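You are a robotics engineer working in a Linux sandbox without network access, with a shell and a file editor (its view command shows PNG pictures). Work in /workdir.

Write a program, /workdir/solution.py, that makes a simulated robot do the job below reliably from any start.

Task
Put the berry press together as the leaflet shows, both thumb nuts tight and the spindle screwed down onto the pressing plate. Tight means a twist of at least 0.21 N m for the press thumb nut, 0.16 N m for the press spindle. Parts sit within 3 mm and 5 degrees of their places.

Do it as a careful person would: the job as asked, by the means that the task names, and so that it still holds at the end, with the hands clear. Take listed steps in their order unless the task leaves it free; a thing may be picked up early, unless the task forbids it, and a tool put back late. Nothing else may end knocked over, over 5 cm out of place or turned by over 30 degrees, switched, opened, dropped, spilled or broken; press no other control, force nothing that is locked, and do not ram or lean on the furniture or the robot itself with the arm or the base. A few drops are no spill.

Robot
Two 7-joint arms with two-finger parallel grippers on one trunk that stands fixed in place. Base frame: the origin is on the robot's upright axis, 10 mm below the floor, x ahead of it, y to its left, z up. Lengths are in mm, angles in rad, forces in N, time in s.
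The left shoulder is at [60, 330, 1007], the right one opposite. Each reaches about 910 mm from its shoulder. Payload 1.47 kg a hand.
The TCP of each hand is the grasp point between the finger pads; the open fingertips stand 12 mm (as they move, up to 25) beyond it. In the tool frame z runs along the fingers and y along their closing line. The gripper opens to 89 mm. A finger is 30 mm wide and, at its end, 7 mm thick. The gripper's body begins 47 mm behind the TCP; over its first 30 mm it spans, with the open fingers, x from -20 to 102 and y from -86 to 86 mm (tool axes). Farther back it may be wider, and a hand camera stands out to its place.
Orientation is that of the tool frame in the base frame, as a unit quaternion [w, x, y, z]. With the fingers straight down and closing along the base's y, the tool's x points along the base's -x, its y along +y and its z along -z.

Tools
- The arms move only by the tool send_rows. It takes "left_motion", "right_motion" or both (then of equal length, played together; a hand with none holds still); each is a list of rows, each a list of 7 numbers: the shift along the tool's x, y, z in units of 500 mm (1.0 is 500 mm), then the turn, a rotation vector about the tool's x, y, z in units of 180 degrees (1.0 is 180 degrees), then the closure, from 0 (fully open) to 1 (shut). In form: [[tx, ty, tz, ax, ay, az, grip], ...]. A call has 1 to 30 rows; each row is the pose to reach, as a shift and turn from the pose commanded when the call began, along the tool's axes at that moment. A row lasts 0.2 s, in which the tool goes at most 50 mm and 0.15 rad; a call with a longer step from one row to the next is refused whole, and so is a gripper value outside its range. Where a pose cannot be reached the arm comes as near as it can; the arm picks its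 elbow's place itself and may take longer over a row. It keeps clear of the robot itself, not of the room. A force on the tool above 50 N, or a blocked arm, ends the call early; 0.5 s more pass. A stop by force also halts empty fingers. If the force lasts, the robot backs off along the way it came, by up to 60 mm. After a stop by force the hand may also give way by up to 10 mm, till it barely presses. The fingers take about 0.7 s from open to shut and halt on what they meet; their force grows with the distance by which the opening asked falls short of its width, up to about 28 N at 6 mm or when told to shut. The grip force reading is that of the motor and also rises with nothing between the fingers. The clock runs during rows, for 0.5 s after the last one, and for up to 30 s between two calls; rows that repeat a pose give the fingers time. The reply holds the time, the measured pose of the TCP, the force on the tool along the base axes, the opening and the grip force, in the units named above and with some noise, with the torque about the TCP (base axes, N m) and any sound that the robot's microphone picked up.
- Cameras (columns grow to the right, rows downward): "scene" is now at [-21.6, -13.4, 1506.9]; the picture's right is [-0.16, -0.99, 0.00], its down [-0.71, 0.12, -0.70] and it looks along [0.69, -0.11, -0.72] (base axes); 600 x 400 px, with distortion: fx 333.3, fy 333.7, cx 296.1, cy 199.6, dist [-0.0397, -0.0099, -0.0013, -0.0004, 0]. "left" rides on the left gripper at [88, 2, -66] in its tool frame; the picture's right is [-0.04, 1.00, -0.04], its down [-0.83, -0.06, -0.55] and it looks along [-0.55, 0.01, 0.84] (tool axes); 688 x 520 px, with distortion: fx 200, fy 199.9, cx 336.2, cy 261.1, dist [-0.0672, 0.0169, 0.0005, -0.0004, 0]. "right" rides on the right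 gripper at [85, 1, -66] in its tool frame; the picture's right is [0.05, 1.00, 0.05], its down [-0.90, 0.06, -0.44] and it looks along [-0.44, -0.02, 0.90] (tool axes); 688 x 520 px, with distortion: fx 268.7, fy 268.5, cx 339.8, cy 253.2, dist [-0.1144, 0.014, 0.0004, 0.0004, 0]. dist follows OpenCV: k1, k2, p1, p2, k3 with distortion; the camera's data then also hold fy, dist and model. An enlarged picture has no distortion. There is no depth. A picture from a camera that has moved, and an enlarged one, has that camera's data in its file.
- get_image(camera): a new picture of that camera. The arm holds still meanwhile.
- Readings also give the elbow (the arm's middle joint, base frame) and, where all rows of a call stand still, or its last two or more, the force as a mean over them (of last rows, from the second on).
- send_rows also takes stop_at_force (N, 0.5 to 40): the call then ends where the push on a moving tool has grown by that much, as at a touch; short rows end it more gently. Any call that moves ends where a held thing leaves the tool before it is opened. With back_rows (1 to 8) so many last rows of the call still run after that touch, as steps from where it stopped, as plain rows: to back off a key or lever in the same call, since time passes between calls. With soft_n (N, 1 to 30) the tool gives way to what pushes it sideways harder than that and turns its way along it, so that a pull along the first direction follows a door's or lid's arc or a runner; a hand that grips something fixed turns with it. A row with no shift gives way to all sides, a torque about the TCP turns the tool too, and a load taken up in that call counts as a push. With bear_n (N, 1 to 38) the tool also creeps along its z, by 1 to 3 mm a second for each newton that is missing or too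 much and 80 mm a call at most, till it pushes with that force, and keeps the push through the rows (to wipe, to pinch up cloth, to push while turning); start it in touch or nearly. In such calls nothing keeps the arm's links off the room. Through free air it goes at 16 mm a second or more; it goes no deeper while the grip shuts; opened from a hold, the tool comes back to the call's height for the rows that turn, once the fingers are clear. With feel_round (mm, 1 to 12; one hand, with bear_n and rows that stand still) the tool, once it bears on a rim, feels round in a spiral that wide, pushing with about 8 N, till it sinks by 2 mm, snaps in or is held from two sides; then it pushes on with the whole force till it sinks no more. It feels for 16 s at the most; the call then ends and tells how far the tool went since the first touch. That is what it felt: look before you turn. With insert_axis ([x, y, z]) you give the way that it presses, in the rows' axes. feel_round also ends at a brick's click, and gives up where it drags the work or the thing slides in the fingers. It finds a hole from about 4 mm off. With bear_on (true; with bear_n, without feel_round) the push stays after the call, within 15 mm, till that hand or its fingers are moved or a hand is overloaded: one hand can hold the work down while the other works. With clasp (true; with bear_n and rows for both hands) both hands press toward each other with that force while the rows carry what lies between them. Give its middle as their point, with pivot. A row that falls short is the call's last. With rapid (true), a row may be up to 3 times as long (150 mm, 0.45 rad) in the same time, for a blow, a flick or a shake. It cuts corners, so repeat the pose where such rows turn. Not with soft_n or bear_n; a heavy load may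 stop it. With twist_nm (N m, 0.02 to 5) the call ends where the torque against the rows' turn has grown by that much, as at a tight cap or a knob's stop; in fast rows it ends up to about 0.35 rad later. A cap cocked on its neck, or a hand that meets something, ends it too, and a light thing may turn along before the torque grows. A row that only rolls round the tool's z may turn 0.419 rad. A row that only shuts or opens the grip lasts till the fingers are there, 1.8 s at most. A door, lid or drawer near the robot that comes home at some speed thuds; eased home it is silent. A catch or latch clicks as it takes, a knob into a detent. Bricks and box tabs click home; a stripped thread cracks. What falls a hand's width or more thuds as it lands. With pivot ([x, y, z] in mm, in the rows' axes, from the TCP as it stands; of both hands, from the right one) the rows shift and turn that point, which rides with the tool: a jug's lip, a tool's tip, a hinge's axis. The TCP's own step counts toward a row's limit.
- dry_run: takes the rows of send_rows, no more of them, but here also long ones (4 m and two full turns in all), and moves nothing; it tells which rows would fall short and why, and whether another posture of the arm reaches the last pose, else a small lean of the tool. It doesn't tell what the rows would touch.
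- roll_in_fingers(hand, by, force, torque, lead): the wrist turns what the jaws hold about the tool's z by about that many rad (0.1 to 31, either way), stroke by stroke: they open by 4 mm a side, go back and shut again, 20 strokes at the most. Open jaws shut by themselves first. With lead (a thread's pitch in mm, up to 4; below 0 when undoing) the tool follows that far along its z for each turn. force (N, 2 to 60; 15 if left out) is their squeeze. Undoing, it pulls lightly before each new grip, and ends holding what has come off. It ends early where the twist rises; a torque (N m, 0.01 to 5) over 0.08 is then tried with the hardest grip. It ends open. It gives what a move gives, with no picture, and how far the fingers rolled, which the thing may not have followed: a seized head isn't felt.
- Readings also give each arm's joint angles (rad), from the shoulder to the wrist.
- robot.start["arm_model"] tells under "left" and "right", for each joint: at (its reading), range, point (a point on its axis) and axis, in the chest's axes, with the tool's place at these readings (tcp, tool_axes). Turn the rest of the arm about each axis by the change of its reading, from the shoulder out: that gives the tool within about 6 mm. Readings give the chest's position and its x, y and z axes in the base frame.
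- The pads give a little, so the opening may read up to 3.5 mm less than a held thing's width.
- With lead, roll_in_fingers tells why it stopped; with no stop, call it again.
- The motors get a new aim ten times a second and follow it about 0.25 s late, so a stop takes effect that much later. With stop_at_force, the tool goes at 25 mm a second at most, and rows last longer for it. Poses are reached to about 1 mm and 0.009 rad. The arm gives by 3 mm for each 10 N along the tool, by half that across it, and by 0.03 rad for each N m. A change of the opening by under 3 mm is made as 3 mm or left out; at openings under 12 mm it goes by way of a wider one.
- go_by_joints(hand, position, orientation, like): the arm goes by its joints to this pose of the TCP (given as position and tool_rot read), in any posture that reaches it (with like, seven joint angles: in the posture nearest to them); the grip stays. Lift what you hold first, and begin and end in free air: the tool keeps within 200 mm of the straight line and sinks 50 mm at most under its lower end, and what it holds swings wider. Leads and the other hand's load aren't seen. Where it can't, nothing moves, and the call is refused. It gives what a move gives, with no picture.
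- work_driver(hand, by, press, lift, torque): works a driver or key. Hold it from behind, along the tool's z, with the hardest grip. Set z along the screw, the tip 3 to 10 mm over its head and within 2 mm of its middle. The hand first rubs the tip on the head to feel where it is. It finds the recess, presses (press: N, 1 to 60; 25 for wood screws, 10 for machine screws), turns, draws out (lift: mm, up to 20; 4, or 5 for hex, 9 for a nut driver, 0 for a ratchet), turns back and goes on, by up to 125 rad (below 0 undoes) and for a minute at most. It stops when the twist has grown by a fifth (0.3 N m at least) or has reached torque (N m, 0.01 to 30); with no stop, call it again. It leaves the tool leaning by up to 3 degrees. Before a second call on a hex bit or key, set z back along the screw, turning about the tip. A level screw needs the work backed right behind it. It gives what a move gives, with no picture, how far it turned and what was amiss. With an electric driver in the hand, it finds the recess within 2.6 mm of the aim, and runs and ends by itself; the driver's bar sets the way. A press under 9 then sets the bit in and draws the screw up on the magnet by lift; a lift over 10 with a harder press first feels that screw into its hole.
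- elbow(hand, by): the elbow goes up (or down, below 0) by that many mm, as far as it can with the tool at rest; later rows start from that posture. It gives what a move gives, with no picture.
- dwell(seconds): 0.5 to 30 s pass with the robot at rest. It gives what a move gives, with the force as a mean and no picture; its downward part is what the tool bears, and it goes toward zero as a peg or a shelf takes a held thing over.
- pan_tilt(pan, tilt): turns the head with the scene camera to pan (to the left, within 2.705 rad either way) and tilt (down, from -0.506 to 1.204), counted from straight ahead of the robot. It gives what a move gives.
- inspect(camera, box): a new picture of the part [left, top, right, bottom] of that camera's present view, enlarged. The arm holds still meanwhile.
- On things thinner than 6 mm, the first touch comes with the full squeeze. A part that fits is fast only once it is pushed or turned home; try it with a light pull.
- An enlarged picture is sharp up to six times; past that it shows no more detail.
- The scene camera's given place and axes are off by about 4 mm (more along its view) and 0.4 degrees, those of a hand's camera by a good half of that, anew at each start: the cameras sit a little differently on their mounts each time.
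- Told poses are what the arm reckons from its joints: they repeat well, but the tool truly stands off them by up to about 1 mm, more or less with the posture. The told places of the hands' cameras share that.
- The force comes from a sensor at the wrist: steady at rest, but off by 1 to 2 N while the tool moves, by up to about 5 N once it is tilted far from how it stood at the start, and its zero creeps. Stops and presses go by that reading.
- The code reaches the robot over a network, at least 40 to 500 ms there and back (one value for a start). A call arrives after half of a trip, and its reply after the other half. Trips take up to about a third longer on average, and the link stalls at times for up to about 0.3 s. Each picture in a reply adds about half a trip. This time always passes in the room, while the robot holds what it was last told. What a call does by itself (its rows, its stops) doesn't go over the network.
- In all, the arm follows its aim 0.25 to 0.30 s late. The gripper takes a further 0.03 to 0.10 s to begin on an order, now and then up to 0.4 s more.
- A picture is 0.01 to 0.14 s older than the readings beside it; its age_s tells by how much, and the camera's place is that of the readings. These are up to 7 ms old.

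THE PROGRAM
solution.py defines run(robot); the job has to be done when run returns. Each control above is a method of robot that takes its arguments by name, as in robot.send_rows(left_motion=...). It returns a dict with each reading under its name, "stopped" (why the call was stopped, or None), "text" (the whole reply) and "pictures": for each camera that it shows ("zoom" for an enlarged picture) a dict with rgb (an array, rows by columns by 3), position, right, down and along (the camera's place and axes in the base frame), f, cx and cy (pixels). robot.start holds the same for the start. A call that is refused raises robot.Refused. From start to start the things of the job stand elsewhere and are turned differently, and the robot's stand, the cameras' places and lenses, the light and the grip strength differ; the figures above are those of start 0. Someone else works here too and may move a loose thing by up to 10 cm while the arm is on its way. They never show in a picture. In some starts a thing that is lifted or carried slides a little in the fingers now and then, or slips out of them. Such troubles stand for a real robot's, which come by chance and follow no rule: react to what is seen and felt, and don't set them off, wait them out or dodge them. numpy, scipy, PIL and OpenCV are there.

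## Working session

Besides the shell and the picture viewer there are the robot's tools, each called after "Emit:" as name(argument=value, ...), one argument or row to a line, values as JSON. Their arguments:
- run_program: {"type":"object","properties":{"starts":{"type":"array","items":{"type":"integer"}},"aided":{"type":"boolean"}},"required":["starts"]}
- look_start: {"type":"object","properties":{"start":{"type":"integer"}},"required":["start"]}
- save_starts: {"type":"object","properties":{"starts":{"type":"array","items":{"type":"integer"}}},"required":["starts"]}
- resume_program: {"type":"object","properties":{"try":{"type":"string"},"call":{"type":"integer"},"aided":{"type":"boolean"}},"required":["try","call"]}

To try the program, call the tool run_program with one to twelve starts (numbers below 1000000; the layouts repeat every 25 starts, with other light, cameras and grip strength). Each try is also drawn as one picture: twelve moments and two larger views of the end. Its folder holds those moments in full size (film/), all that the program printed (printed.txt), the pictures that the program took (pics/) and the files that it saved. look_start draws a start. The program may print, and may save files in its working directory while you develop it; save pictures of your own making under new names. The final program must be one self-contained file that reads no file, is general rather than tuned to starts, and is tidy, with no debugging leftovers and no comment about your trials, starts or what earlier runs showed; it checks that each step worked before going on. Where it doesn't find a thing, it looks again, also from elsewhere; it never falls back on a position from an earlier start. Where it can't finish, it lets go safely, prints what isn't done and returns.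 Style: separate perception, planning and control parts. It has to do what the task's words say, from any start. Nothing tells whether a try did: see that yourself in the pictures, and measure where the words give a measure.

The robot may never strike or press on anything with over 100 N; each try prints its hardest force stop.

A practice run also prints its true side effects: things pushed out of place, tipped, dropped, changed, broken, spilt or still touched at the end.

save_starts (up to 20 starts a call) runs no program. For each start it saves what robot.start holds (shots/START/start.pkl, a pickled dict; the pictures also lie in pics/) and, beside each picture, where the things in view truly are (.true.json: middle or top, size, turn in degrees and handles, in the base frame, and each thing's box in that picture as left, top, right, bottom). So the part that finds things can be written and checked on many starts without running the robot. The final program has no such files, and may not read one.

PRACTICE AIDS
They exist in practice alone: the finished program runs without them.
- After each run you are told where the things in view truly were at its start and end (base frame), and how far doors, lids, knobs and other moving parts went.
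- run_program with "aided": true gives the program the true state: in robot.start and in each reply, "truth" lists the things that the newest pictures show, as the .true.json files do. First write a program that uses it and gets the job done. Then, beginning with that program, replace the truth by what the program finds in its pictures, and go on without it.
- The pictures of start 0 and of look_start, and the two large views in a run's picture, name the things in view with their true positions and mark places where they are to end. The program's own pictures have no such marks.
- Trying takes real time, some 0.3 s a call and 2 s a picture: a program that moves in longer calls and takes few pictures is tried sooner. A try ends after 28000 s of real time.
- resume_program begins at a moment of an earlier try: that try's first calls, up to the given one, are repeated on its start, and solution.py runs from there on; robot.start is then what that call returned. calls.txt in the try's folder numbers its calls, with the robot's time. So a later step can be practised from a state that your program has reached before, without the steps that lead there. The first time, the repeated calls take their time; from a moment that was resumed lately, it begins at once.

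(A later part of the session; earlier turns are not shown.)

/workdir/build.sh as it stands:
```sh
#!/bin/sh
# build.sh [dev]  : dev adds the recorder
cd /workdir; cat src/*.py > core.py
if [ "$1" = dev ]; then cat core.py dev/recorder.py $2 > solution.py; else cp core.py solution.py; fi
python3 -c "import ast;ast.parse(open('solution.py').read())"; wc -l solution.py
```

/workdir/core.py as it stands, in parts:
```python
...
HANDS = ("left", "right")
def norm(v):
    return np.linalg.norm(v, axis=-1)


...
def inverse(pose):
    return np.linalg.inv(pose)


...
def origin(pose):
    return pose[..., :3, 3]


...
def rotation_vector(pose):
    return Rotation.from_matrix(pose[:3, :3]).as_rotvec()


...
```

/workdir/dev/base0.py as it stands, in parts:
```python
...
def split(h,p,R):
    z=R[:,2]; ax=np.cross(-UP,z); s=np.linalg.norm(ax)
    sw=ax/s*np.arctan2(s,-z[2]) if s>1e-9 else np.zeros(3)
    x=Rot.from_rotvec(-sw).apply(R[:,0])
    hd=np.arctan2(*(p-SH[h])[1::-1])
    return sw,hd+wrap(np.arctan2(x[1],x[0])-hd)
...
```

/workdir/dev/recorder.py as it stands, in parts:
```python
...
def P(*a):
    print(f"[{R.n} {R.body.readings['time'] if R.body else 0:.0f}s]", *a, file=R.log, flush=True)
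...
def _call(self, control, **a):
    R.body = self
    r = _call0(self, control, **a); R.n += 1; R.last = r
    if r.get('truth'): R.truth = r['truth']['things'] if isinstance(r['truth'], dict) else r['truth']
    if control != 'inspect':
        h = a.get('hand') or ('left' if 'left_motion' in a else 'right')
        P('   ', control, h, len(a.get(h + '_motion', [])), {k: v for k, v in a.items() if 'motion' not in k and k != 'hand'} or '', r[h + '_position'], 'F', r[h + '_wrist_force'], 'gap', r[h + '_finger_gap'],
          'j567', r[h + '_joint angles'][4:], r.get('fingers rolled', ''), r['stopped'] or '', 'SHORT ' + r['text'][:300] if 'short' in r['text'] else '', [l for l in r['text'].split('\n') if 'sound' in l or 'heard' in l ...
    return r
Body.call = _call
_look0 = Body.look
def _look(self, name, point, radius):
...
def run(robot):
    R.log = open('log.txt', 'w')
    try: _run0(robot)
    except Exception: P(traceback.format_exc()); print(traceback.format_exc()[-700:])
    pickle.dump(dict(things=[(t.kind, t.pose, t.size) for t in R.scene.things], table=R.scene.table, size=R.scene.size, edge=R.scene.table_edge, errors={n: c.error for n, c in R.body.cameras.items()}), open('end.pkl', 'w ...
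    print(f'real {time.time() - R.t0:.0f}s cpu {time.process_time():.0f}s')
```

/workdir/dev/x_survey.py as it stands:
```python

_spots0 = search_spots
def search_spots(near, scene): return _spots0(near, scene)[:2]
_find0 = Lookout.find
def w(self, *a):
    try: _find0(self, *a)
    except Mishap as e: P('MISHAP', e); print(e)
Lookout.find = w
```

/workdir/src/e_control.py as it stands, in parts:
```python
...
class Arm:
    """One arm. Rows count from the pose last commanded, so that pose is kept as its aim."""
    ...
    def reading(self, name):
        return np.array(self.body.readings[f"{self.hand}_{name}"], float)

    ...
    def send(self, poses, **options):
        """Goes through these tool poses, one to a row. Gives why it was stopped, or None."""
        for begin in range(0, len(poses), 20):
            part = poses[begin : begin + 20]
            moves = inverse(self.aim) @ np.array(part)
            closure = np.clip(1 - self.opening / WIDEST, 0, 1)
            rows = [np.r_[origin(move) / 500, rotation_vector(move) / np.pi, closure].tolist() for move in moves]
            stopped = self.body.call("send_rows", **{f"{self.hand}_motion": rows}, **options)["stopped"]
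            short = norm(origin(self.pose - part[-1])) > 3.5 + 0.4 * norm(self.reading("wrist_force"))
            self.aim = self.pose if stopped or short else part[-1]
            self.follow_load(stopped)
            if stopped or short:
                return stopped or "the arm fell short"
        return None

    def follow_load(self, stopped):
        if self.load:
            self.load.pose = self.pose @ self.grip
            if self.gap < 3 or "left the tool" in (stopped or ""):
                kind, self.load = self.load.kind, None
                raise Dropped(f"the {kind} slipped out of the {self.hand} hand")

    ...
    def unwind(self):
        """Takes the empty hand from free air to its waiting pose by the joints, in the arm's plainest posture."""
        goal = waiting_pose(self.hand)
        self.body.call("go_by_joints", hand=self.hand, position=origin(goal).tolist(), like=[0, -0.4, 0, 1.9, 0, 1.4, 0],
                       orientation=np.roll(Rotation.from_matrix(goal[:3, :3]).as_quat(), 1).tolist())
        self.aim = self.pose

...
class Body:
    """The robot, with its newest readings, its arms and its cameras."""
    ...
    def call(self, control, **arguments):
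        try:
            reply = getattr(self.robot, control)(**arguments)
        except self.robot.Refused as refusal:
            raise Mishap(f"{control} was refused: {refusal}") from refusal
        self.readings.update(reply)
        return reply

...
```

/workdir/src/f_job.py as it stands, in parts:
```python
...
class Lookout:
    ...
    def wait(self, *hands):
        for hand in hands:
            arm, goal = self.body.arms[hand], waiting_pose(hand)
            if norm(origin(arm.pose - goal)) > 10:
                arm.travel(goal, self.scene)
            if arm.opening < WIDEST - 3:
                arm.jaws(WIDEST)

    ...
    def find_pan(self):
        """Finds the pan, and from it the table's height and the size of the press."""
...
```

Emit:
run_program(
  starts=[0,2,3,4,5,6,7,8,10,11],
  aided=true,
)

```text
start 0: the program ran to its end; ended at 110 s after 41 calls; force stops 0; side effects: none; picture: runs/018_start0/film.png
truly, at the start (base frame, mm): press pan middle [842.0, -128.0, 850.0], turned -103.0 degrees; basket stave middle [590.0, 188.0, 811.0], turned 89.0 degrees; basket stave middle [588.0, 104.0, 811.0], turned 89.0 degrees; basket stave middle [634.0, 187.0, 811.0], turned 89.0 degrees; basket stave middle [632.0, 103.0, 811.0], turned 89.0 degrees; basket stave middle [679.0, 186.0, 811.0], turned -91.0 degrees; basket stave middle [677.0, 102.0, 811.0], turned -91.0 degrees; basket stave middle [724.0, 185.0, 811.0], turned -91.0 degrees; basket stave middle [722.0, 101.0, 811.0], turned -91.0 degrees; basket hoop middle [715.0, -503.0, 772.0], turned -91.0 degrees; pressing plate middle [759.0, -320.0, 813.0], turned 143.0 degrees; press beam middle [599.0, -409.0, 785.0], turned -109.0 degrees; press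 thumb nut middle [591.0, 275.0, 770.0], turned -139.0 degrees; press thumb nut middle [597.0, 335.0, 758.0], turned -88.0 degrees; press spindle middle [656.0, 309.0, 772.0], turned 106.0 degrees
truly, at the end (base frame, mm): press pan middle [602.0, -94.0, 850.0], turned -99.0 degrees; basket stave middle [590.0, 188.0, 811.0], turned 89.0 degrees; basket stave middle [588.0, 104.0, 811.0], turned 89.0 degrees; basket stave middle [634.0, 187.0, 811.0], turned 89.0 degrees; basket stave middle [632.0, 103.0, 811.0], turned 89.0 degrees; basket stave middle [679.0, 186.0, 811.0], turned -91.0 degrees; basket stave middle [677.0, 102.0, 811.0], turned -91.0 degrees; basket stave middle [724.0, 185.0, 811.0], turned -91.0 degrees; basket stave middle [722.0, 101.0, 811.0], turned -91.0 degrees; basket hoop middle [715.0, -503.0, 772.0], turned -91.0 degrees; pressing plate middle [759.0, -320.0, 813.0], turned 143.0 degrees; press beam middle [599.0, -409.0, 785.0], turned -109.0 degrees; press thumb nut middle [591.0, 275.0, 770.0], turned -139.0 degrees; press thumb nut middle [597.0, 335.0, 758.0], turned -88.0 degrees; press spindle middle [656.0, 309.0, 772.0], turned 106.0 degrees; stave board middle [689.0, 171.0, 773.0], turned -91.0 degrees
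in run
    try: _run0(robot)
         ~~~~~^^^^^^^
  File "solution.py", line 1349, in run
    job.survey()
    ~~~~~~~~~~^^
  File "solution.py", line 1318, in survey
    self.bring_pan_near()
    ~~~~~~~~~~~~~~~~~~~^^
  File "solution.py", line 1343, in bring_pan_near
    arm.move(arm.aim @ shift(-60 * Z))
    ~~~~~~~~^^^^^^^^^^^^^^^^^^^^^^^^^^
  File "solution.py", line 1101, in move
    self.follow(steps(self.hand, self.aim, goal, stride), **options)
    ~~~~~~~~~~~^^^^^^^^^^^^^^^^^^^^^^^^^^^^^^^^^^^^^^^^^^^^^^^^^^^^^
  File "solution.py", line 1098, in follow
    raise Mishap(f"the {self.hand} arm was stopped: {stopped}")
<run_path>.Mishap: the right arm was stopped: the arm fell short

real 126s cpu 16s

start 2: the program ran to its end; ended at 110 s after 43 calls; force stops 0; side effects: none; picture: runs/018_start2/film.png
truly, at the start (base frame, mm): press pan middle [776.0, -61.0, 843.0], turned -78.0 degrees; basket stave middle [560.0, 237.0, 805.0], turned 94.0 degrees; basket stave middle [548.0, 141.0, 805.0], turned 91.0 degrees; basket stave middle [603.0, 240.0, 805.0], turned 94.0 degrees; basket stave middle [609.0, 158.0, 805.0], turned 94.0 degrees; basket stave middle [646.0, 243.0, 805.0], turned -86.0 degrees; basket stave middle [652.0, 161.0, 805.0], turned -86.0 degrees; basket stave middle [690.0, 246.0, 805.0], turned -86.0 degrees; basket stave middle [695.0, 164.0, 805.0], turned -86.0 degrees; basket hoop middle [744.0, -444.0, 767.0], turned -86.0 degrees; pressing plate middle [736.0, -278.0, 807.0], turned -86.0 degrees; press beam middle [612.0, -357.0, 780.0], turned 94.0 degrees; press thumb nut middle [730.0, 348.0, 764.0], turned -8.0 degrees; press thumb nut middle [562.0, 368.0, 753.0], turned -73.0 degrees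; press spindle middle [668.0, 395.0, 761.0], turned -62.0 degrees
truly, at the end (base frame, mm): press pan middle [593.0, -71.0, 843.0], turned -85.0 degrees; basket stave middle [560.0, 237.0, 805.0], turned 94.0 degrees; basket stave middle [548.0, 141.0, 805.0], turned 91.0 degrees; basket stave middle [603.0, 240.0, 805.0], turned 94.0 degrees; basket stave middle [609.0, 158.0, 805.0], turned 94.0 degrees; basket stave middle [646.0, 243.0, 805.0], turned -86.0 degrees; basket stave middle [652.0, 161.0, 805.0], turned -86.0 degrees; basket stave middle [690.0, 246.0, 805.0], turned -86.0 degrees; basket stave middle [695.0, 164.0, 805.0], turned -86.0 degrees; basket hoop middle [744.0, -444.0, 767.0], turned -86.0 degrees; pressing plate middle [736.0, -278.0, 807.0], turned -86.0 degrees; press beam middle [612.0, -357.0, 780.0], turned 94.0 degrees; press thumb nut middle [562.0, 368.0, 753.0], turned -73.0 degrees; press spindle middle [668.0, 395.0, 761.0], turned -62.0 degrees; stave board middle [657.0, 229.0, 768.0], turned -86.0 degrees; hoop board middle [698.0, -374.0, 757.0], turned -86.0 degrees
 in run
    try: _run0(robot)
         ~~~~~^^^^^^^
  File "solution.py", line 1349, in run
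    job.survey()
    ~~~~~~~~~~^^
  File "solution.py", line 1318, in survey
    self.bring_pan_near()
    ~~~~~~~~~~~~~~~~~~~^^
  File "solution.py", line 1343, in bring_pan_near
    arm.move(arm.aim @ shift(-60 * Z))
    ~~~~~~~~^^^^^^^^^^^^^^^^^^^^^^^^^^
  File "solution.py", line 1101, in move
    self.follow(steps(self.hand, self.aim, goal, stride), **options)
    ~~~~~~~~~~~^^^^^^^^^^^^^^^^^^^^^^^^^^^^^^^^^^^^^^^^^^^^^^^^^^^^^
  File "solution.py", line 1098, in follow
    raise Mishap(f"the {self.hand} arm was stopped: {stopped}")
<run_path>.Mishap: the left arm was stopped: the arm fell short

real 126s cpu 16s

start 3: the program ran to its end; ended at 111 s after 41 calls; force stops 0; side effects: none; picture: runs/018_start3/film.png
truly, at the start (base frame, mm): press pan middle [738.0, -233.0, 831.0], turned -87.0 degrees; basket stave middle [550.0, 76.0, 792.0], turned 89.0 degrees; basket stave middle [548.0, -8.0, 792.0], turned 89.0 degrees; basket stave middle [595.0, 75.0, 792.0], turned -90.0 degrees; basket stave middle [593.0, -9.0, 792.0], turned 89.0 degrees; basket stave middle [639.0, 74.0, 792.0], turned -91.0 degrees; basket stave middle [637.0, -10.0, 792.0], turned -91.0 degrees; basket stave middle [683.0, 73.0, 792.0], turned -91.0 degrees; basket stave middle [682.0, -11.0, 792.0], turned -91.0 degrees; basket hoop middle [652.0, -586.0, 753.0], turned -94.0 degrees; pressing plate middle [666.0, -435.0, 793.0], turned -94.0 degrees; press beam middle [523.0, -499.0, 766.0], turned 88.0 degrees; press thumb nut middle [577.0, 251.0, 739.0], turned 173.0 degrees; press thumb nut middle [642.0, 243.0, 739.0], turned 105.0 degrees; press spindle middle [535.0, 163.0, 754.0], turned 149.0 degrees; hoop board middle [615.0,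 -517.0, 742.0], turned -94.0 degrees
truly, at the end (base frame, mm): press pan middle [574.0, -187.0, 831.0], turned -106.0 degrees; basket stave middle [550.0, 76.0, 792.0], turned 89.0 degrees; basket stave middle [548.0, -8.0, 792.0], turned 89.0 degrees; basket stave middle [595.0, 75.0, 792.0], turned -90.0 degrees; basket stave middle [593.0, -9.0, 792.0], turned 89.0 degrees; basket stave middle [639.0, 74.0, 792.0], turned -91.0 degrees; basket stave middle [637.0, -10.0, 792.0], turned -91.0 degrees; basket stave middle [683.0, 73.0, 792.0], turned -91.0 degrees; basket stave middle [682.0, -11.0, 792.0], turned -91.0 degrees; basket hoop middle [652.0, -586.0, 753.0], turned -94.0 degrees; pressing plate middle [666.0, -435.0, 793.0], turned -94.0 degrees; press beam middle [523.0, -499.0, 766.0], turned 88.0 degrees; press thumb nut middle [577.0, 251.0, 739.0], turned 173.0 degrees; press thumb nut middle [642.0, 243.0, 739.0], turned 105.0 degrees; press spindle middle [535.0, 163.0, 754.0], turned 149.0 degrees; stave board middle [649.0, 59.0, 754.0], turned -91.0 degrees
in run
    try: _run0(robot)
         ~~~~~^^^^^^^
  File "solution.py", line 1349, in run
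    job.survey()
    ~~~~~~~~~~^^
  File "solution.py", line 1318, in survey
    self.bring_pan_near()
    ~~~~~~~~~~~~~~~~~~~^^
  File "solution.py", line 1343, in bring_pan_near
    arm.move(arm.aim @ shift(-60 * Z))
    ~~~~~~~~^^^^^^^^^^^^^^^^^^^^^^^^^^
  File "solution.py", line 1101, in move
    self.follow(steps(self.hand, self.aim, goal, stride), **options)
    ~~~~~~~~~~~^^^^^^^^^^^^^^^^^^^^^^^^^^^^^^^^^^^^^^^^^^^^^^^^^^^^^
  File "solution.py", line 1098, in follow
    raise Mishap(f"the {self.hand} arm was stopped: {stopped}")
<run_path>.Mishap: the right arm was stopped: the arm fell short

real 121s cpu 16s

start 4: the program ran to its end; ended at 110 s after 40 calls; force stops 0; side effects: none; picture: runs/018_start4/film.png
truly, at the start (base frame, mm): press pan middle [759.0, -95.0, 828.0], turned -80.0 degrees; basket stave middle [536.0, 213.0, 790.0], turned 95.0 degrees; basket stave middle [544.0, 122.0, 790.0], turned 95.0 degrees; basket stave middle [579.0, 216.0, 790.0], turned 93.0 degrees; basket stave middle [586.0, 135.0, 790.0], turned 95.0 degrees; basket stave middle [622.0, 220.0, 790.0], turned -85.0 degrees; basket stave middle [630.0, 138.0, 790.0], turned -85.0 degrees; basket stave middle [666.0, 224.0, 790.0], turned -85.0 degrees; basket stave middle [673.0, 142.0, 790.0], turned -85.0 degrees; basket hoop middle [735.0, -464.0, 752.0], turned -85.0 degrees; pressing plate middle [723.0, -300.0, 792.0], turned -85.0 degrees; press beam middle [593.0, -418.0, 765.0], turned 97.0 degrees; press thumb nut middle [604.0, 265.0, 749.0], turned -25.0 degrees; press thumb nut middle [626.0, 345.0, 738.0], turned 100.0 degrees; press spindle middle [533.0, 383.0, 746.0], turned -156.0 degrees
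truly, at the end (base frame, mm): press pan middle [570.0, -63.0, 828.0], turned -101.0 degrees; basket stave middle [536.0, 213.0, 790.0], turned 95.0 degrees; basket stave middle [544.0, 122.0, 790.0], turned 95.0 degrees; basket stave middle [579.0, 216.0, 790.0], turned 93.0 degrees; basket stave middle [586.0, 135.0, 790.0], turned 95.0 degrees; basket stave middle [622.0, 220.0, 790.0], turned -85.0 degrees; basket stave middle [630.0, 138.0, 790.0], turned -85.0 degrees; basket stave middle [666.0, 224.0, 790.0], turned -85.0 degrees; basket stave middle [673.0, 142.0, 790.0], turned -85.0 degrees; basket hoop middle [735.0, -464.0, 752.0], turned -85.0 degrees; pressing plate middle [723.0, -300.0, 792.0], turned -85.0 degrees; press beam middle [593.0, -418.0, 765.0], turned 97.0 degrees; press thumb nut middle [604.0, 265.0, 749.0], turned -25.0 degrees; press thumb nut middle [626.0, 345.0, 738.0], turned 100.0 degrees; press spindle middle [533.0, 383.0, 746.0], turned -156.0 degrees; stave board middle [633.0, 207.0, 753.0], turned -85.0 degrees
in run
    try: _run0(robot)
         ~~~~~^^^^^^^
  File "solution.py", line 1349, in run
    job.survey()
    ~~~~~~~~~~^^
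  File "solution.py", line 1318, in survey
    self.bring_pan_near()
    ~~~~~~~~~~~~~~~~~~~^^
  File "solution.py", line 1343, in bring_pan_near
    arm.move(arm.aim @ shift(-60 * Z))
    ~~~~~~~~^^^^^^^^^^^^^^^^^^^^^^^^^^
  File "solution.py", line 1101, in move
    self.follow(steps(self.hand, self.aim, goal, stride), **options)
    ~~~~~~~~~~~^^^^^^^^^^^^^^^^^^^^^^^^^^^^^^^^^^^^^^^^^^^^^^^^^^^^^
  File "solution.py", line 1098, in follow
    raise Mishap(f"the {self.hand} arm was stopped: {stopped}")
<run_path>.Mishap: the right arm was stopped: the arm fell short

real 125s cpu 16s

start 5: the program ran to its end; ended at 7 s after 2 calls; force stops 0; side effects: none; picture: runs/018_start5/film.png
truly, at the start (base frame, mm): press pan middle [756.0, -295.0, 836.0], turned -101.0 degrees; basket stave middle [603.0, 76.0, 799.0], turned 76.0 degrees; basket stave middle [584.0, -2.0, 799.0], turned 76.0 degrees; basket stave middle [645.0, 66.0, 799.0], turned 76.0 degrees; basket stave middle [625.0, -12.0, 799.0], turned -105.0 degrees; basket stave middle [686.0, 55.0, 799.0], turned -104.0 degrees; basket stave middle [667.0, -23.0, 799.0], turned -104.0 degrees; basket stave middle [727.0, 45.0, 799.0], turned -104.0 degrees; basket stave middle [708.0, -33.0, 799.0], turned -104.0 degrees; basket hoop middle [551.0, -628.0, 762.0], turned -108.0 degrees; pressing plate middle [630.0, -510.0, 801.0], turned -124.0 degrees; press beam middle [447.0, -528.0, 775.0], turned -125.0 degrees; press thumb nut middle [704.0, 207.0, 748.0], turned 149.0 degrees; press thumb nut middle [619.0, 232.0, 748.0], turned -48.0 degrees; press spindle middle [829.0, 182.0, 756.0], turned 15.0 degrees; hoop board middle [533.0, -547.0, 752.0], turned -108.0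 degrees
truly, at the end (base frame, mm): press pan middle [756.0, -295.0, 836.0], turned -101.0 degrees; basket stave middle [603.0, 76.0, 799.0], turned 76.0 degrees; basket stave middle [584.0, -2.0, 799.0], turned 76.0 degrees; basket stave middle [645.0, 66.0, 799.0], turned 76.0 degrees; basket stave middle [625.0, -12.0, 799.0], turned -105.0 degrees; basket stave middle [686.0, 55.0, 799.0], turned -104.0 degrees; basket stave middle [667.0, -23.0, 799.0], turned -104.0 degrees; basket stave middle [727.0, 45.0, 799.0], turned -104.0 degrees; basket stave middle [708.0, -33.0, 799.0], turned -104.0 degrees; basket hoop middle [551.0, -628.0, 762.0], turned -108.0 degrees; pressing plate middle [630.0, -510.0, 801.0], turned -124.0 degrees; press beam middle [447.0, -528.0, 775.0], turned -125.0 degrees; press thumb nut middle [704.0, 207.0, 748.0], turned 149.0 degrees; press thumb nut middle [619.0, 232.0, 748.0], turned -48.0 degrees; press spindle middle [829.0, 182.0, 756.0], turned 15.0 degrees; hoop board middle [533.0, -547.0, 752.0], turned -108.0 degrees
Traceback (most recent call last):
  File "solution.py", line 1411, in run
    try: _run0(robot)
         ~~~~~^^^^^^^
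  File "solution.py", line 1349, in run
    job.survey()
    ~~~~~~~~~~^^
  File "solution.py", line 1315, in survey
    lookout.wait(*HANDS)
    ~~~~~~~~~~~~^^^^^^^^
  File "solution.py", line 1201, in wait
    arm.travel(goal, self.scene)
    ~~~~~~~~~~^^^^^^^^^^^^^^^^^^
  File "solution.py", line 1108, in travel
    self.follow(poses)
    ~~~~~~~~~~~^^^^^^^
  File "solution.py", line 1098, in follow
    raise Mishap(f"the {self.hand} arm was stopped: {stopped}")
<run_path>.Mishap: the right arm was stopped: the arm fell short

real 5s cpu 0s

start 6: the program ran to its end; ended at 99 s after 41 calls; force stops 0; side effects: none; picture: runs/018_start6/film.png
truly, at the start (base frame, mm): press pan middle [822.0, -138.0, 833.0], turned -89.0 degrees; basket stave middle [592.0, 183.0, 796.0], turned 91.0 degrees; basket stave middle [592.0, 104.0, 796.0], turned 91.0 degrees; basket stave middle [633.0, 183.0, 796.0], turned 91.0 degrees; basket stave middle [634.0, 104.0, 796.0], turned 91.0 degrees; basket stave middle [675.0, 183.0, 796.0], turned -89.0 degrees; basket stave middle [676.0, 105.0, 796.0], turned -89.0 degrees; basket stave middle [716.0, 184.0, 796.0], turned -89.0 degrees; basket stave middle [717.0, 105.0, 796.0], turned -89.0 degrees; basket hoop middle [730.0, -517.0, 760.0], turned -96.0 degrees; pressing plate middle [750.0, -347.0, 798.0], turned -96.0 degrees; press beam middle [626.0, -423.0, 772.0], turned 91.0 degrees; press thumb nut middle [678.0, 305.0, 747.0], turned 72.0 degrees; press thumb nut middle [721.0, 252.0, 758.0], turned -43.0 degrees; press spindle middle [585.0, 281.0, 760.0], turned 104.0 degrees
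truly, at the end (base frame, mm): press pan middle [602.0, -92.0, 833.0], turned -104.0 degrees; basket stave middle [592.0, 183.0, 796.0], turned 91.0 degrees; basket stave middle [592.0, 104.0, 796.0], turned 91.0 degrees; basket stave middle [633.0, 183.0, 796.0], turned 91.0 degrees; basket stave middle [634.0, 104.0, 796.0], turned 91.0 degrees; basket stave middle [675.0, 183.0, 796.0], turned -89.0 degrees; basket stave middle [676.0, 105.0, 796.0], turned -89.0 degrees; basket stave middle [716.0, 184.0, 796.0], turned -89.0 degrees; basket stave middle [717.0, 105.0, 796.0], turned -89.0 degrees; basket hoop middle [730.0, -517.0, 760.0], turned -96.0 degrees; pressing plate middle [750.0, -347.0, 798.0], turned -96.0 degrees; press beam middle [626.0, -423.0, 772.0], turned 91.0 degrees; press thumb nut middle [678.0, 305.0, 747.0], turned 72.0 degrees; press thumb nut middle [721.0, 252.0, 758.0], turned -43.0 degrees; press spindle middle [585.0, 281.0, 760.0], turned 104.0 degrees; stave board middle [684.0, 170.0, 761.0], turned -89.0 degrees
in run
    try: _run0(robot)
         ~~~~~^^^^^^^
  File "solution.py", line 1349, in run
    job.survey()
    ~~~~~~~~~~^^
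  File "solution.py", line 1318, in survey
    self.bring_pan_near()
    ~~~~~~~~~~~~~~~~~~~^^
  File "solution.py", line 1343, in bring_pan_near
    arm.move(arm.aim @ shift(-60 * Z))
    ~~~~~~~~^^^^^^^^^^^^^^^^^^^^^^^^^^
  File "solution.py", line 1101, in move
    self.follow(steps(self.hand, self.aim, goal, stride), **options)
    ~~~~~~~~~~~^^^^^^^^^^^^^^^^^^^^^^^^^^^^^^^^^^^^^^^^^^^^^^^^^^^^^
  File "solution.py", line 1098, in follow
    raise Mishap(f"the {self.hand} arm was stopped: {stopped}")
<run_path>.Mishap: the right arm was stopped: the arm fell short

real 123s cpu 16s

start 7: the program ran to its end; ended at 109 s after 41 calls; force stops 0; side effects: none; picture: runs/018_start7/film.png
truly, at the start (base frame, mm): press pan middle [843.0, -185.0, 829.0], turned -95.0 degrees; basket stave middle [563.0, 145.0, 792.0], turned 89.0 degrees; basket stave middle [579.0, 70.0, 792.0], turned 89.0 degrees; basket stave middle [623.0, 149.0, 792.0], turned 89.0 degrees; basket stave middle [621.0, 69.0, 792.0], turned 89.0 degrees; basket stave middle [665.0, 148.0, 792.0], turned -91.0 degrees; basket stave middle [664.0, 69.0, 792.0], turned -91.0 degrees; basket stave middle [707.0, 148.0, 792.0], turned -91.0 degrees; basket stave middle [706.0, 68.0, 792.0], turned -91.0 degrees; basket hoop middle [717.0, -542.0, 754.0], turned -88.0 degrees; pressing plate middle [674.0, -394.0, 792.0], turned -105.0 degrees; press beam middle [599.0, -491.0, 766.0], turned 106.0 degrees; press thumb nut middle [706.0, 305.0, 741.0], turned 18.0 degrees; press thumb nut middle [613.0, 211.0, 752.0], turned -144.0 degrees; press spindle middle [577.0, 304.0, 749.0], turned 134.0 degrees
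truly, at the end (base frame, mm): press pan middle [601.0, -124.0, 829.0], turned -106.0 degrees; basket stave middle [563.0, 145.0, 792.0], turned 89.0 degrees; basket stave middle [579.0, 70.0, 792.0], turned 89.0 degrees; basket stave middle [623.0, 149.0, 792.0], turned 89.0 degrees; basket stave middle [621.0, 69.0, 792.0], turned 89.0 degrees; basket stave middle [665.0, 148.0, 792.0], turned -91.0 degrees; basket stave middle [664.0, 69.0, 792.0], turned -91.0 degrees; basket stave middle [707.0, 148.0, 792.0], turned -91.0 degrees; basket stave middle [706.0, 68.0, 792.0], turned -91.0 degrees; basket hoop middle [717.0, -542.0, 754.0], turned -88.0 degrees; pressing plate middle [674.0, -394.0, 792.0], turned -105.0 degrees; press beam middle [599.0, -491.0, 766.0], turned 106.0 degrees; press thumb nut middle [706.0, 305.0, 741.0], turned 18.0 degrees; press thumb nut middle [613.0, 211.0, 752.0], turned -144.0 degrees; press spindle middle [577.0, 304.0, 749.0], turned 134.0 degrees; stave board middle [674.0, 134.0, 756.0], turned -91.0 degrees
in run
    try: _run0(robot)
         ~~~~~^^^^^^^
  File "solution.py", line 1349, in run
    job.survey()
    ~~~~~~~~~~^^
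  File "solution.py", line 1318, in survey
    self.bring_pan_near()
    ~~~~~~~~~~~~~~~~~~~^^
  File "solution.py", line 1343, in bring_pan_near
    arm.move(arm.aim @ shift(-60 * Z))
    ~~~~~~~~^^^^^^^^^^^^^^^^^^^^^^^^^^
  File "solution.py", line 1101, in move
    self.follow(steps(self.hand, self.aim, goal, stride), **options)
    ~~~~~~~~~~~^^^^^^^^^^^^^^^^^^^^^^^^^^^^^^^^^^^^^^^^^^^^^^^^^^^^^
  File "solution.py", line 1098, in follow
    raise Mishap(f"the {self.hand} arm was stopped: {stopped}")
<run_path>.Mishap: the right arm was stopped: the arm fell short

real 125s cpu 16s

start 8: the program ran to its end; ended at 7 s after 2 calls; force stops 0; side effects: none; picture: runs/018_start8/film.png
truly, at the start (base frame, mm): press pan middle [793.0, -232.0, 848.0], turned -87.0 degrees; basket stave middle [555.0, 89.0, 809.0], turned 84.0 degrees; basket stave middle [546.0, 6.0, 809.0], turned 84.0 degrees; basket stave middle [599.0, 85.0, 809.0], turned 84.0 degrees; basket stave middle [571.0, -8.0, 809.0], turned 86.0 degrees; basket stave middle [643.0, 80.0, 809.0], turned -96.0 degrees; basket stave middle [634.0, -3.0, 809.0], turned -96.0 degrees; basket stave middle [687.0, 75.0, 809.0], turned -96.0 degrees; basket stave middle [678.0, -8.0, 809.0], turned -96.0 degrees; basket hoop middle [650.0, -590.0, 769.0], turned -94.0 degrees; pressing plate middle [664.0, -436.0, 809.0], turned -94.0 degrees; press beam middle [514.0, -532.0, 781.0], turned 74.0 degrees; press thumb nut middle [647.0, 145.0, 768.0], turned -55.0 degrees; press thumb nut middle [551.0, 236.0, 756.0], turned 133.0 degrees; press spindle middle [537.0, 174.0, 771.0], turned 133.0 degrees; hoop board middle [613.0, -519.0, 759.0], turned -94.0 degrees
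truly, at the end (base frame, mm): press pan middle [793.0, -232.0, 848.0], turned -87.0 degrees; basket stave middle [555.0, 89.0, 809.0], turned 84.0 degrees; basket stave middle [546.0, 6.0, 809.0], turned 84.0 degrees; basket stave middle [599.0, 85.0, 809.0], turned 84.0 degrees; basket stave middle [571.0, -8.0, 809.0], turned 86.0 degrees; basket stave middle [643.0, 80.0, 809.0], turned -96.0 degrees; basket stave middle [634.0, -3.0, 809.0], turned -96.0 degrees; basket stave middle [687.0, 75.0, 809.0], turned -96.0 degrees; basket stave middle [678.0, -8.0, 809.0], turned -96.0 degrees; basket hoop middle [650.0, -590.0, 769.0], turned -94.0 degrees; pressing plate middle [664.0, -436.0, 809.0], turned -94.0 degrees; press beam middle [514.0, -532.0, 781.0], turned 74.0 degrees; press thumb nut middle [647.0, 145.0, 768.0], turned -55.0 degrees; press thumb nut middle [551.0, 236.0, 756.0], turned 133.0 degrees; press spindle middle [537.0, 174.0, 771.0], turned 133.0 degrees; hoop board middle [613.0, -519.0, 759.0], turned -94.0 degrees
Traceback (most recent call last):
  File "solution.py", line 1411, in run
    try: _run0(robot)
         ~~~~~^^^^^^^
  File "solution.py", line 1349, in run
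    job.survey()
    ~~~~~~~~~~^^
  File "solution.py", line 1315, in survey
    lookout.wait(*HANDS)
    ~~~~~~~~~~~~^^^^^^^^
  File "solution.py", line 1201, in wait
    arm.travel(goal, self.scene)
    ~~~~~~~~~~^^^^^^^^^^^^^^^^^^
  File "solution.py", line 1108, in travel
    self.follow(poses)
    ~~~~~~~~~~~^^^^^^^
  File "solution.py", line 1098, in follow
    raise Mishap(f"the {self.hand} arm was stopped: {stopped}")
<run_path>.Mishap: the right arm was stopped: the arm fell short

real 5s cpu 0s

start 10: the program ran to its end; ended at 110 s after 44 calls; force stops 0; side effects: none; picture: runs/018_start10/film.png
truly, at the start (base frame, mm): press pan middle [781.0, -39.0, 834.0], turned -72.0 degrees; basket stave middle [548.0, 250.0, 798.0], turned -94.0 degrees; basket stave middle [542.0, 166.0, 798.0], turned 86.0 degrees; basket stave middle [590.0, 247.0, 798.0], turned -94.0 degrees; basket stave middle [584.0, 169.0, 798.0], turned -92.0 degrees; basket stave middle [631.0, 244.0, 798.0], turned -94.0 degrees; basket stave middle [625.0, 166.0, 798.0], turned -94.0 degrees; basket stave middle [673.0, 241.0, 798.0], turned -94.0 degrees; basket stave middle [667.0, 162.0, 798.0], turned -94.0 degrees; basket hoop middle [736.0, -407.0, 761.0], turned -84.0 degrees; pressing plate middle [708.0, -268.0, 798.0], turned 106.0 degrees; press beam middle [589.0, -349.0, 770.0], turned 81.0 degrees; press thumb nut middle [537.0, 384.0, 748.0], turned -77.0 degrees; press thumb nut middle [520.0, 305.0, 750.0], turned -80.0 degrees; press spindle middle [689.0, 427.0, 756.0], turned -90.0 degrees; stave board middle [639.0, 229.0, 762.0], turned -94.0 degrees
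truly, at the end (base frame, mm): press pan middle [585.0, -58.0, 834.0], turned -84.0 degrees; basket stave middle [548.0, 250.0, 798.0], turned -94.0 degrees; basket stave middle [542.0, 166.0, 798.0], turned 86.0 degrees; basket stave middle [590.0, 247.0, 798.0], turned -94.0 degrees; basket stave middle [584.0, 169.0, 798.0], turned -92.0 degrees; basket stave middle [631.0, 244.0, 798.0], turned -94.0 degrees; basket stave middle [625.0, 166.0, 798.0], turned -94.0 degrees; basket stave middle [673.0, 241.0, 798.0], turned -94.0 degrees; basket stave middle [667.0, 162.0, 798.0], turned -94.0 degrees; basket hoop middle [736.0, -407.0, 761.0], turned -84.0 degrees; pressing plate middle [708.0, -268.0, 798.0], turned 106.0 degrees; press beam middle [589.0, -349.0, 770.0], turned 81.0 degrees; press thumb nut middle [537.0, 384.0, 748.0], turned -77.0 degrees; press thumb nut middle [520.0, 305.0, 750.0], turned -80.0 degrees; press spindle middle [689.0, 427.0, 756.0], turned -90.0 degrees; stave board middle [639.0, 229.0, 762.0], turned -94.0 degrees
 in run
    try: _run0(robot)
         ~~~~~^^^^^^^
  File "solution.py", line 1349, in run
    job.survey()
    ~~~~~~~~~~^^
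  File "solution.py", line 1318, in survey
    self.bring_pan_near()
    ~~~~~~~~~~~~~~~~~~~^^
  File "solution.py", line 1343, in bring_pan_near
    arm.move(arm.aim @ shift(-60 * Z))
    ~~~~~~~~^^^^^^^^^^^^^^^^^^^^^^^^^^
  File "solution.py", line 1101, in move
    self.follow(steps(self.hand, self.aim, goal, stride), **options)
    ~~~~~~~~~~~^^^^^^^^^^^^^^^^^^^^^^^^^^^^^^^^^^^^^^^^^^^^^^^^^^^^^
  File "solution.py", line 1098, in follow
    raise Mishap(f"the {self.hand} arm was stopped: {stopped}")
<run_path>.Mishap: the left arm was stopped: the arm fell short

real 125s cpu 16s

start 11: the program ran to its end; ended at 187 s after 78 calls; force stops 0; side effects: none; picture: runs/018_start11/film.png
truly, at the start (base frame, mm): press pan middle [809.0, -279.0, 837.0], turned -93.0 degrees; basket stave middle [575.0, 47.0, 799.0], turned 84.0 degrees; basket stave middle [566.0, -34.0, 799.0], turned 84.0 degrees; basket stave middle [618.0, 42.0, 799.0], turned 84.0 degrees; basket stave middle [609.0, -38.0, 799.0], turned 84.0 degrees; basket stave middle [660.0, 37.0, 799.0], turned -96.0 degrees; basket stave middle [651.0, -43.0, 799.0], turned -96.0 degrees; basket stave middle [703.0, 32.0, 799.0], turned -96.0 degrees; basket stave middle [694.0, -48.0, 799.0], turned -96.0 degrees; basket hoop middle [634.0, -641.0, 761.0], turned -96.0 degrees; pressing plate middle [656.0, -471.0, 800.0], turned -96.0 degrees; press beam middle [493.0, -557.0, 770.0], turned -122.0 degrees; press thumb nut middle [658.0, 88.0, 759.0], turned -177.0 degrees; press thumb nut middle [571.0, 179.0, 748.0], turned -149.0 degrees; press spindle middle [642.0, 230.0, 756.0], turned -83.0 degrees; stave board middle [668.0, 22.0, 763.0], turned -96.0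 degrees
truly, at the end (base frame, mm): press pan middle [556.0, -221.0, 837.0], turned -106.0 degrees; basket stave middle [575.0, 47.0, 799.0], turned 84.0 degrees; basket stave middle [566.0, -34.0, 799.0], turned 84.0 degrees; basket stave middle [618.0, 42.0, 799.0], turned 84.0 degrees; basket stave middle [609.0, -38.0, 799.0], turned 84.0 degrees; basket stave middle [660.0, 37.0, 799.0], turned -96.0 degrees; basket stave middle [651.0, -43.0, 799.0], turned -96.0 degrees; basket stave middle [703.0, 32.0, 799.0], turned -96.0 degrees; basket stave middle [694.0, -48.0, 799.0], turned -96.0 degrees; basket hoop middle [634.0, -641.0, 761.0], turned -96.0 degrees; pressing plate middle [656.0, -471.0, 800.0], turned -96.0 degrees; press beam middle [493.0, -557.0, 770.0], turned -122.0 degrees; press thumb nut middle [658.0, 88.0, 759.0], turned -177.0 degrees; press thumb nut middle [571.0, 179.0, 748.0], turned -149.0 degrees; press spindle middle [642.0, 230.0, 756.0], turned -83.0 degrees; hoop board middle [598.0, -562.0, 751.0], turned -96.0 degrees
in survey
    lookout.calibrate()
    ~~~~~~~~~~~~~~~~~^^
  File "solution.py", line 1249, in calibrate
    views = [view for hand in reversed(HANDS) for view in self.look_round(pan.middle, 125, hand, (70, 0, -70))]
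                                                          ~~~~~~~~~~~~~~~^^^^^^^^^^^^^^^^^^^^^^^^^^^^^^^^^^^^^
  File "solution.py", line 1218, in look_round
    arm.travel(tool, self.scene)
    ~~~~~~~~~~^^^^^^^^^^^^^^^^^^
  File "solution.py", line 1108, in travel
    self.follow(poses)
    ~~~~~~~~~~~^^^^^^^
  File "solution.py", line 1098, in follow
    raise Mishap(f"the {self.hand} arm was stopped: {stopped}")
<run_path>.Mishap: the left arm was stopped: the arm fell short

real 199s cpu 19s
```

```bash
cd /workdir && for s in 0 5 8 11; do echo == $s; grep send_rows runs/018_start$s/log.txt | tail -n 4 | cut -c1-400; done; python3 - <<'EOF'
import pickle,glob
for s in (5,8):
    d=pickle.load(open(f'shots/{s}/start.pkl','rb')); print(d['right_position'],d['right_joint angles'],d['left_position'],d['left_joint angles'])
f=sorted(glob.glob('runs/018_start0/v0*.pkl'))[-1]; print(pickle.load(open(f,'rb'))['readings']['text'][:600])
EOF
grep -h -i -B1 -A1 "resync" runs/0{04,05,06,07,08,09,10,11,12,13}*/printed.txt | cut -c1-250 | head -12; grep -rn "time:" runs/002_start0/printed.txt | head -3; sed -n 1,24p runs/003_start0/printed.txt | cut -c1-200
```

```text
== 0
[38 104s]     send_rows right 20  [519.3, -80.3, 805.5] F [9.8, -1.8, -3.5] gap 23.5 j567 [0.087, 0.499, 0.648]    
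[39 107s]     send_rows right 14  [489.5, -76.2, 805.4] F [7.1, -2.9, 1.0] gap 23.5 j567 [0.035, 0.469, 0.723]    
[40 109s]     send_rows right 2  [489.5, -76.2, 805.4] F [0.3, 0.2, 0.1] gap 49.7 j567 [0.035, 0.469, 0.723]    
[41 110s]     send_rows right 2  [474.3, -72.4, 862.7] F [0.0, 0.2, -0.3] gap 49.7 j567 [-0.084, 0.627, 0.805]    
== 5
[1 4s]     send_rows left 17  [400.1, 499.9, 1077.1] F [-0.2, 0.5, 0.3] gap 88.8 j567 [0.326, 1.651, 0.695]    
[2 7s]     send_rows right 17  [414.1, -440.9, 1077.8] F [0.1, 0.1, -0.1] gap 88.8 j567 [-1.239, 2.721, -3.061]   SHORT time: 6.9
== 8
[1 4s]     send_rows left 17  [400.3, 499.8, 1076.5] F [0.2, 1.1, 0.2] gap 88.7 j567 [0.323, 1.655, 0.695]    
[2 7s]     send_rows right 17  [438.8, -423.9, 1058.1] F [-0.1, 0.1, -0.1] gap 88.7 j567 [-1.349, 2.709, -3.06]   SHORT time: 6.8
== 11
[74 177s]     send_rows right 17  [400.0, -499.9, 1077.2] F [-0.1, -1.4, -0.1] gap 88.7 j567 [-0.38, 1.677, 1.415]    
[75 182s]     send_rows left 20  [399.3, -78.0, 1037.7] F [0.5, 0.3, 0.4] gap 88.7 j567 [0.698, 0.918, 0.436]    
[76 184s]     send_rows left 5  [397.6, -223.5, 1027.7] F [0.8, 0.4, 0.6] gap 88.7 j567 [0.497, 1.002, 0.456]    
[78 186s]     send_rows left 8  [501.2, -165.2, 1075.4] F [0.3, 0.4, 0.3] gap 88.7 j567 [0.682, 1.29, -0.332]    
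[431.0, -368.1, 1080.3] [1.297, -0.81, -0.918, 2.025, -0.616, 1.665, -2.644] [408.5, 527.8, 1117.6] [-1.08, -0.284, 0.466, 1.868, 0.127, 1.531, 2.506]
[483.7, -336.0, 1037.8] [1.489, -0.693, -1.136, 1.995, -0.621, 1.499, -2.628] [401.3, 540.7, 1085.5] [-1.089, -0.297, 0.452, 1.972, 0.129, 1.436, 2.468]
1.59 times; it has an f, cx and cy of its own
right -112.5 89 5 [588. 104. 861.] 610
resync
resync
resync
grip t 130.5 p [515.7, -83.2, 1031.8] e [ 0.  -0.1  0.1] [0. 0. 0.] F [0.1, 0.1, 0.2] T [-0.01, 0.02, 0.0] gap 0.0 gf 22.8 j7 2.468 stop None
resync
resync
resync
hover t 137.4 p [563.8, -138.5, 919.6] e [ 0.6 -0.5 -0.8] [-0.   0.  -0.1] F [-0.1, 0.0, -0.1] T [0.0, 0.0, 0.01] gap 0.0 gf 22.6 j7 0.815 stop None
--
  dz -4.554336377100981
resync
/workdir/runs/003_start0 2 3.13.15 (main, Aug  5 2026, 12:25:43) [GCC 15.3.0] True
{'name': 'press pan', 'centre': [842.0, -128.0, 850.0], 'size': [234.0, 206.0, 201.0], 'yaw': -103.0, 'tilt': 0, 'foot_top_z': [750.0, 951.0]}
time: 2.2
left_position: [454.3, 663.7, 1079.4]
left_tool_rot: [0.0, 0.001, 1.0, 0.002]
left_wrist_force: [0.0, 0.0, 0.0]
left_torque: [0.0, -0.01, -0.01]
left_finger_gap: 88.8
left_gripper_force: 0.1
left_joint angles: [-0.466, 0.136, -0.258, 1.56, 0.031, 1.447, 2.414]
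left_elbow: [133.9, 382.2, 1290.1]
right_position: [600.7, -150.9, 1049.4]
right_tool_rot: [0.172, 0.0, 0.985, 0.0]
right_wrist_force: [0.3, 0.2, 0.1]
right_torque: [-0.04, 0.03, -0.02]
right_finger_gap: 88.8
right_gripper_force: 0.1
right_joint angles: [0.956, 0.072, -0.616, 1.845, -0.094, 0.915, -2.749]
right_elbow: [122.0, -295.1, 1296.1]
right joints allow a turn about the tool's z of: [6.283, -0.175]
chest position: [0.2, 0.1, 1007.1]
chest axes: [[1.0, 0.0001, -0.0001], [-0.0001, 1.0, 0.0], [0.0001, 0.0, 1.0]]
head pan, tilt: [-0.164, 0.801]
dict_keys(['stopped', 'text', 'time', 'left_position', 'left_tool_rot', 'left_wrist_force', 'left_torque', 'left_finger_gap', 'left_gripper_force', 'left_joint angles', 'left_elbow', 'right_position',
```

```bash
cd /workdir && python3 - <<'EOF'
p='/workdir/src/e_control.py'; s=open(p).read()
s=s.replace('''            stopped = self.body.call("send_rows", **{f"{self.hand}_motion": rows}, **options)["stopped"]
            short = norm(origin(self.pose - part[-1])) > 3.5 + 0.4 * norm(self.reading("wrist_force"))
            self.aim = self.pose if stopped or short else part[-1]
            self.follow_load(stopped)
            if stopped or short:
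                return stopped or "the arm fell short"
''','''            reply = self.body.call("send_rows", **{f"{self.hand}_motion": rows}, **options)
            stopped, miss = reply["stopped"], norm(origin(self.pose - part[-1]))
            self.aim = self.pose if stopped or miss > (2.5 if "short" in reply["text"] else 12) else part[-1]
            self.follow_load(stopped)
            if stopped or miss > 12:
                return stopped or "the arm fell short"
''')
open(p,'w').write(s)
p='/workdir/src/f_job.py'; s=open(p).read()
s=s.replace('''        lookout.wait(*HANDS)
        lookout.find_pan()''','''        for arm in self.body.arms.values():
            arm.unwind()
        lookout.find_pan()''')
open(p,'w').write(s)
p='/workdir/dev/recorder.py'; s=open(p).read()
s=s.replace('''"'SHORT ' + r['text'][:300] if 'short' in r['text'] else '', ''','')
s=s.replace(''''SHORT ' + r['text'][:300] if 'short' in r['text'] else '', [l for l in r['text'].split('\\n') if 'sound' in l or 'heard' in l] or '')''','''[l[:200] for l in r['text'].split('\\n') if not l.startswith(('time', 'left_', 'right_', 'chest', 'head', 'left joints', 'right joints', 'fingers', 'strokes')) and l and not (r['stopped'] and r['stopped'] in l)] or '')''')
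s=s.replace("_look0 = Body.look","""_send0 = Arm.send
def w(self, poses, **k):
    r = _send0(self, poses, **k); e = origin(self.pose - self.aim)
    if norm(e) > 2: P('      off aim', e, np.degrees(rotation_vector(self.pose @ inverse(self.aim))))
    return r
Arm.send = w
_look0 = Body.look""")
s=s.replace("print(traceback.format_exc()[-700:])","print(traceback.format_exc()[-200:])")
open(p,'w').write(s)
EOF
./build.sh dev dev/x_survey.py
```

```text
1429 solution.py
```

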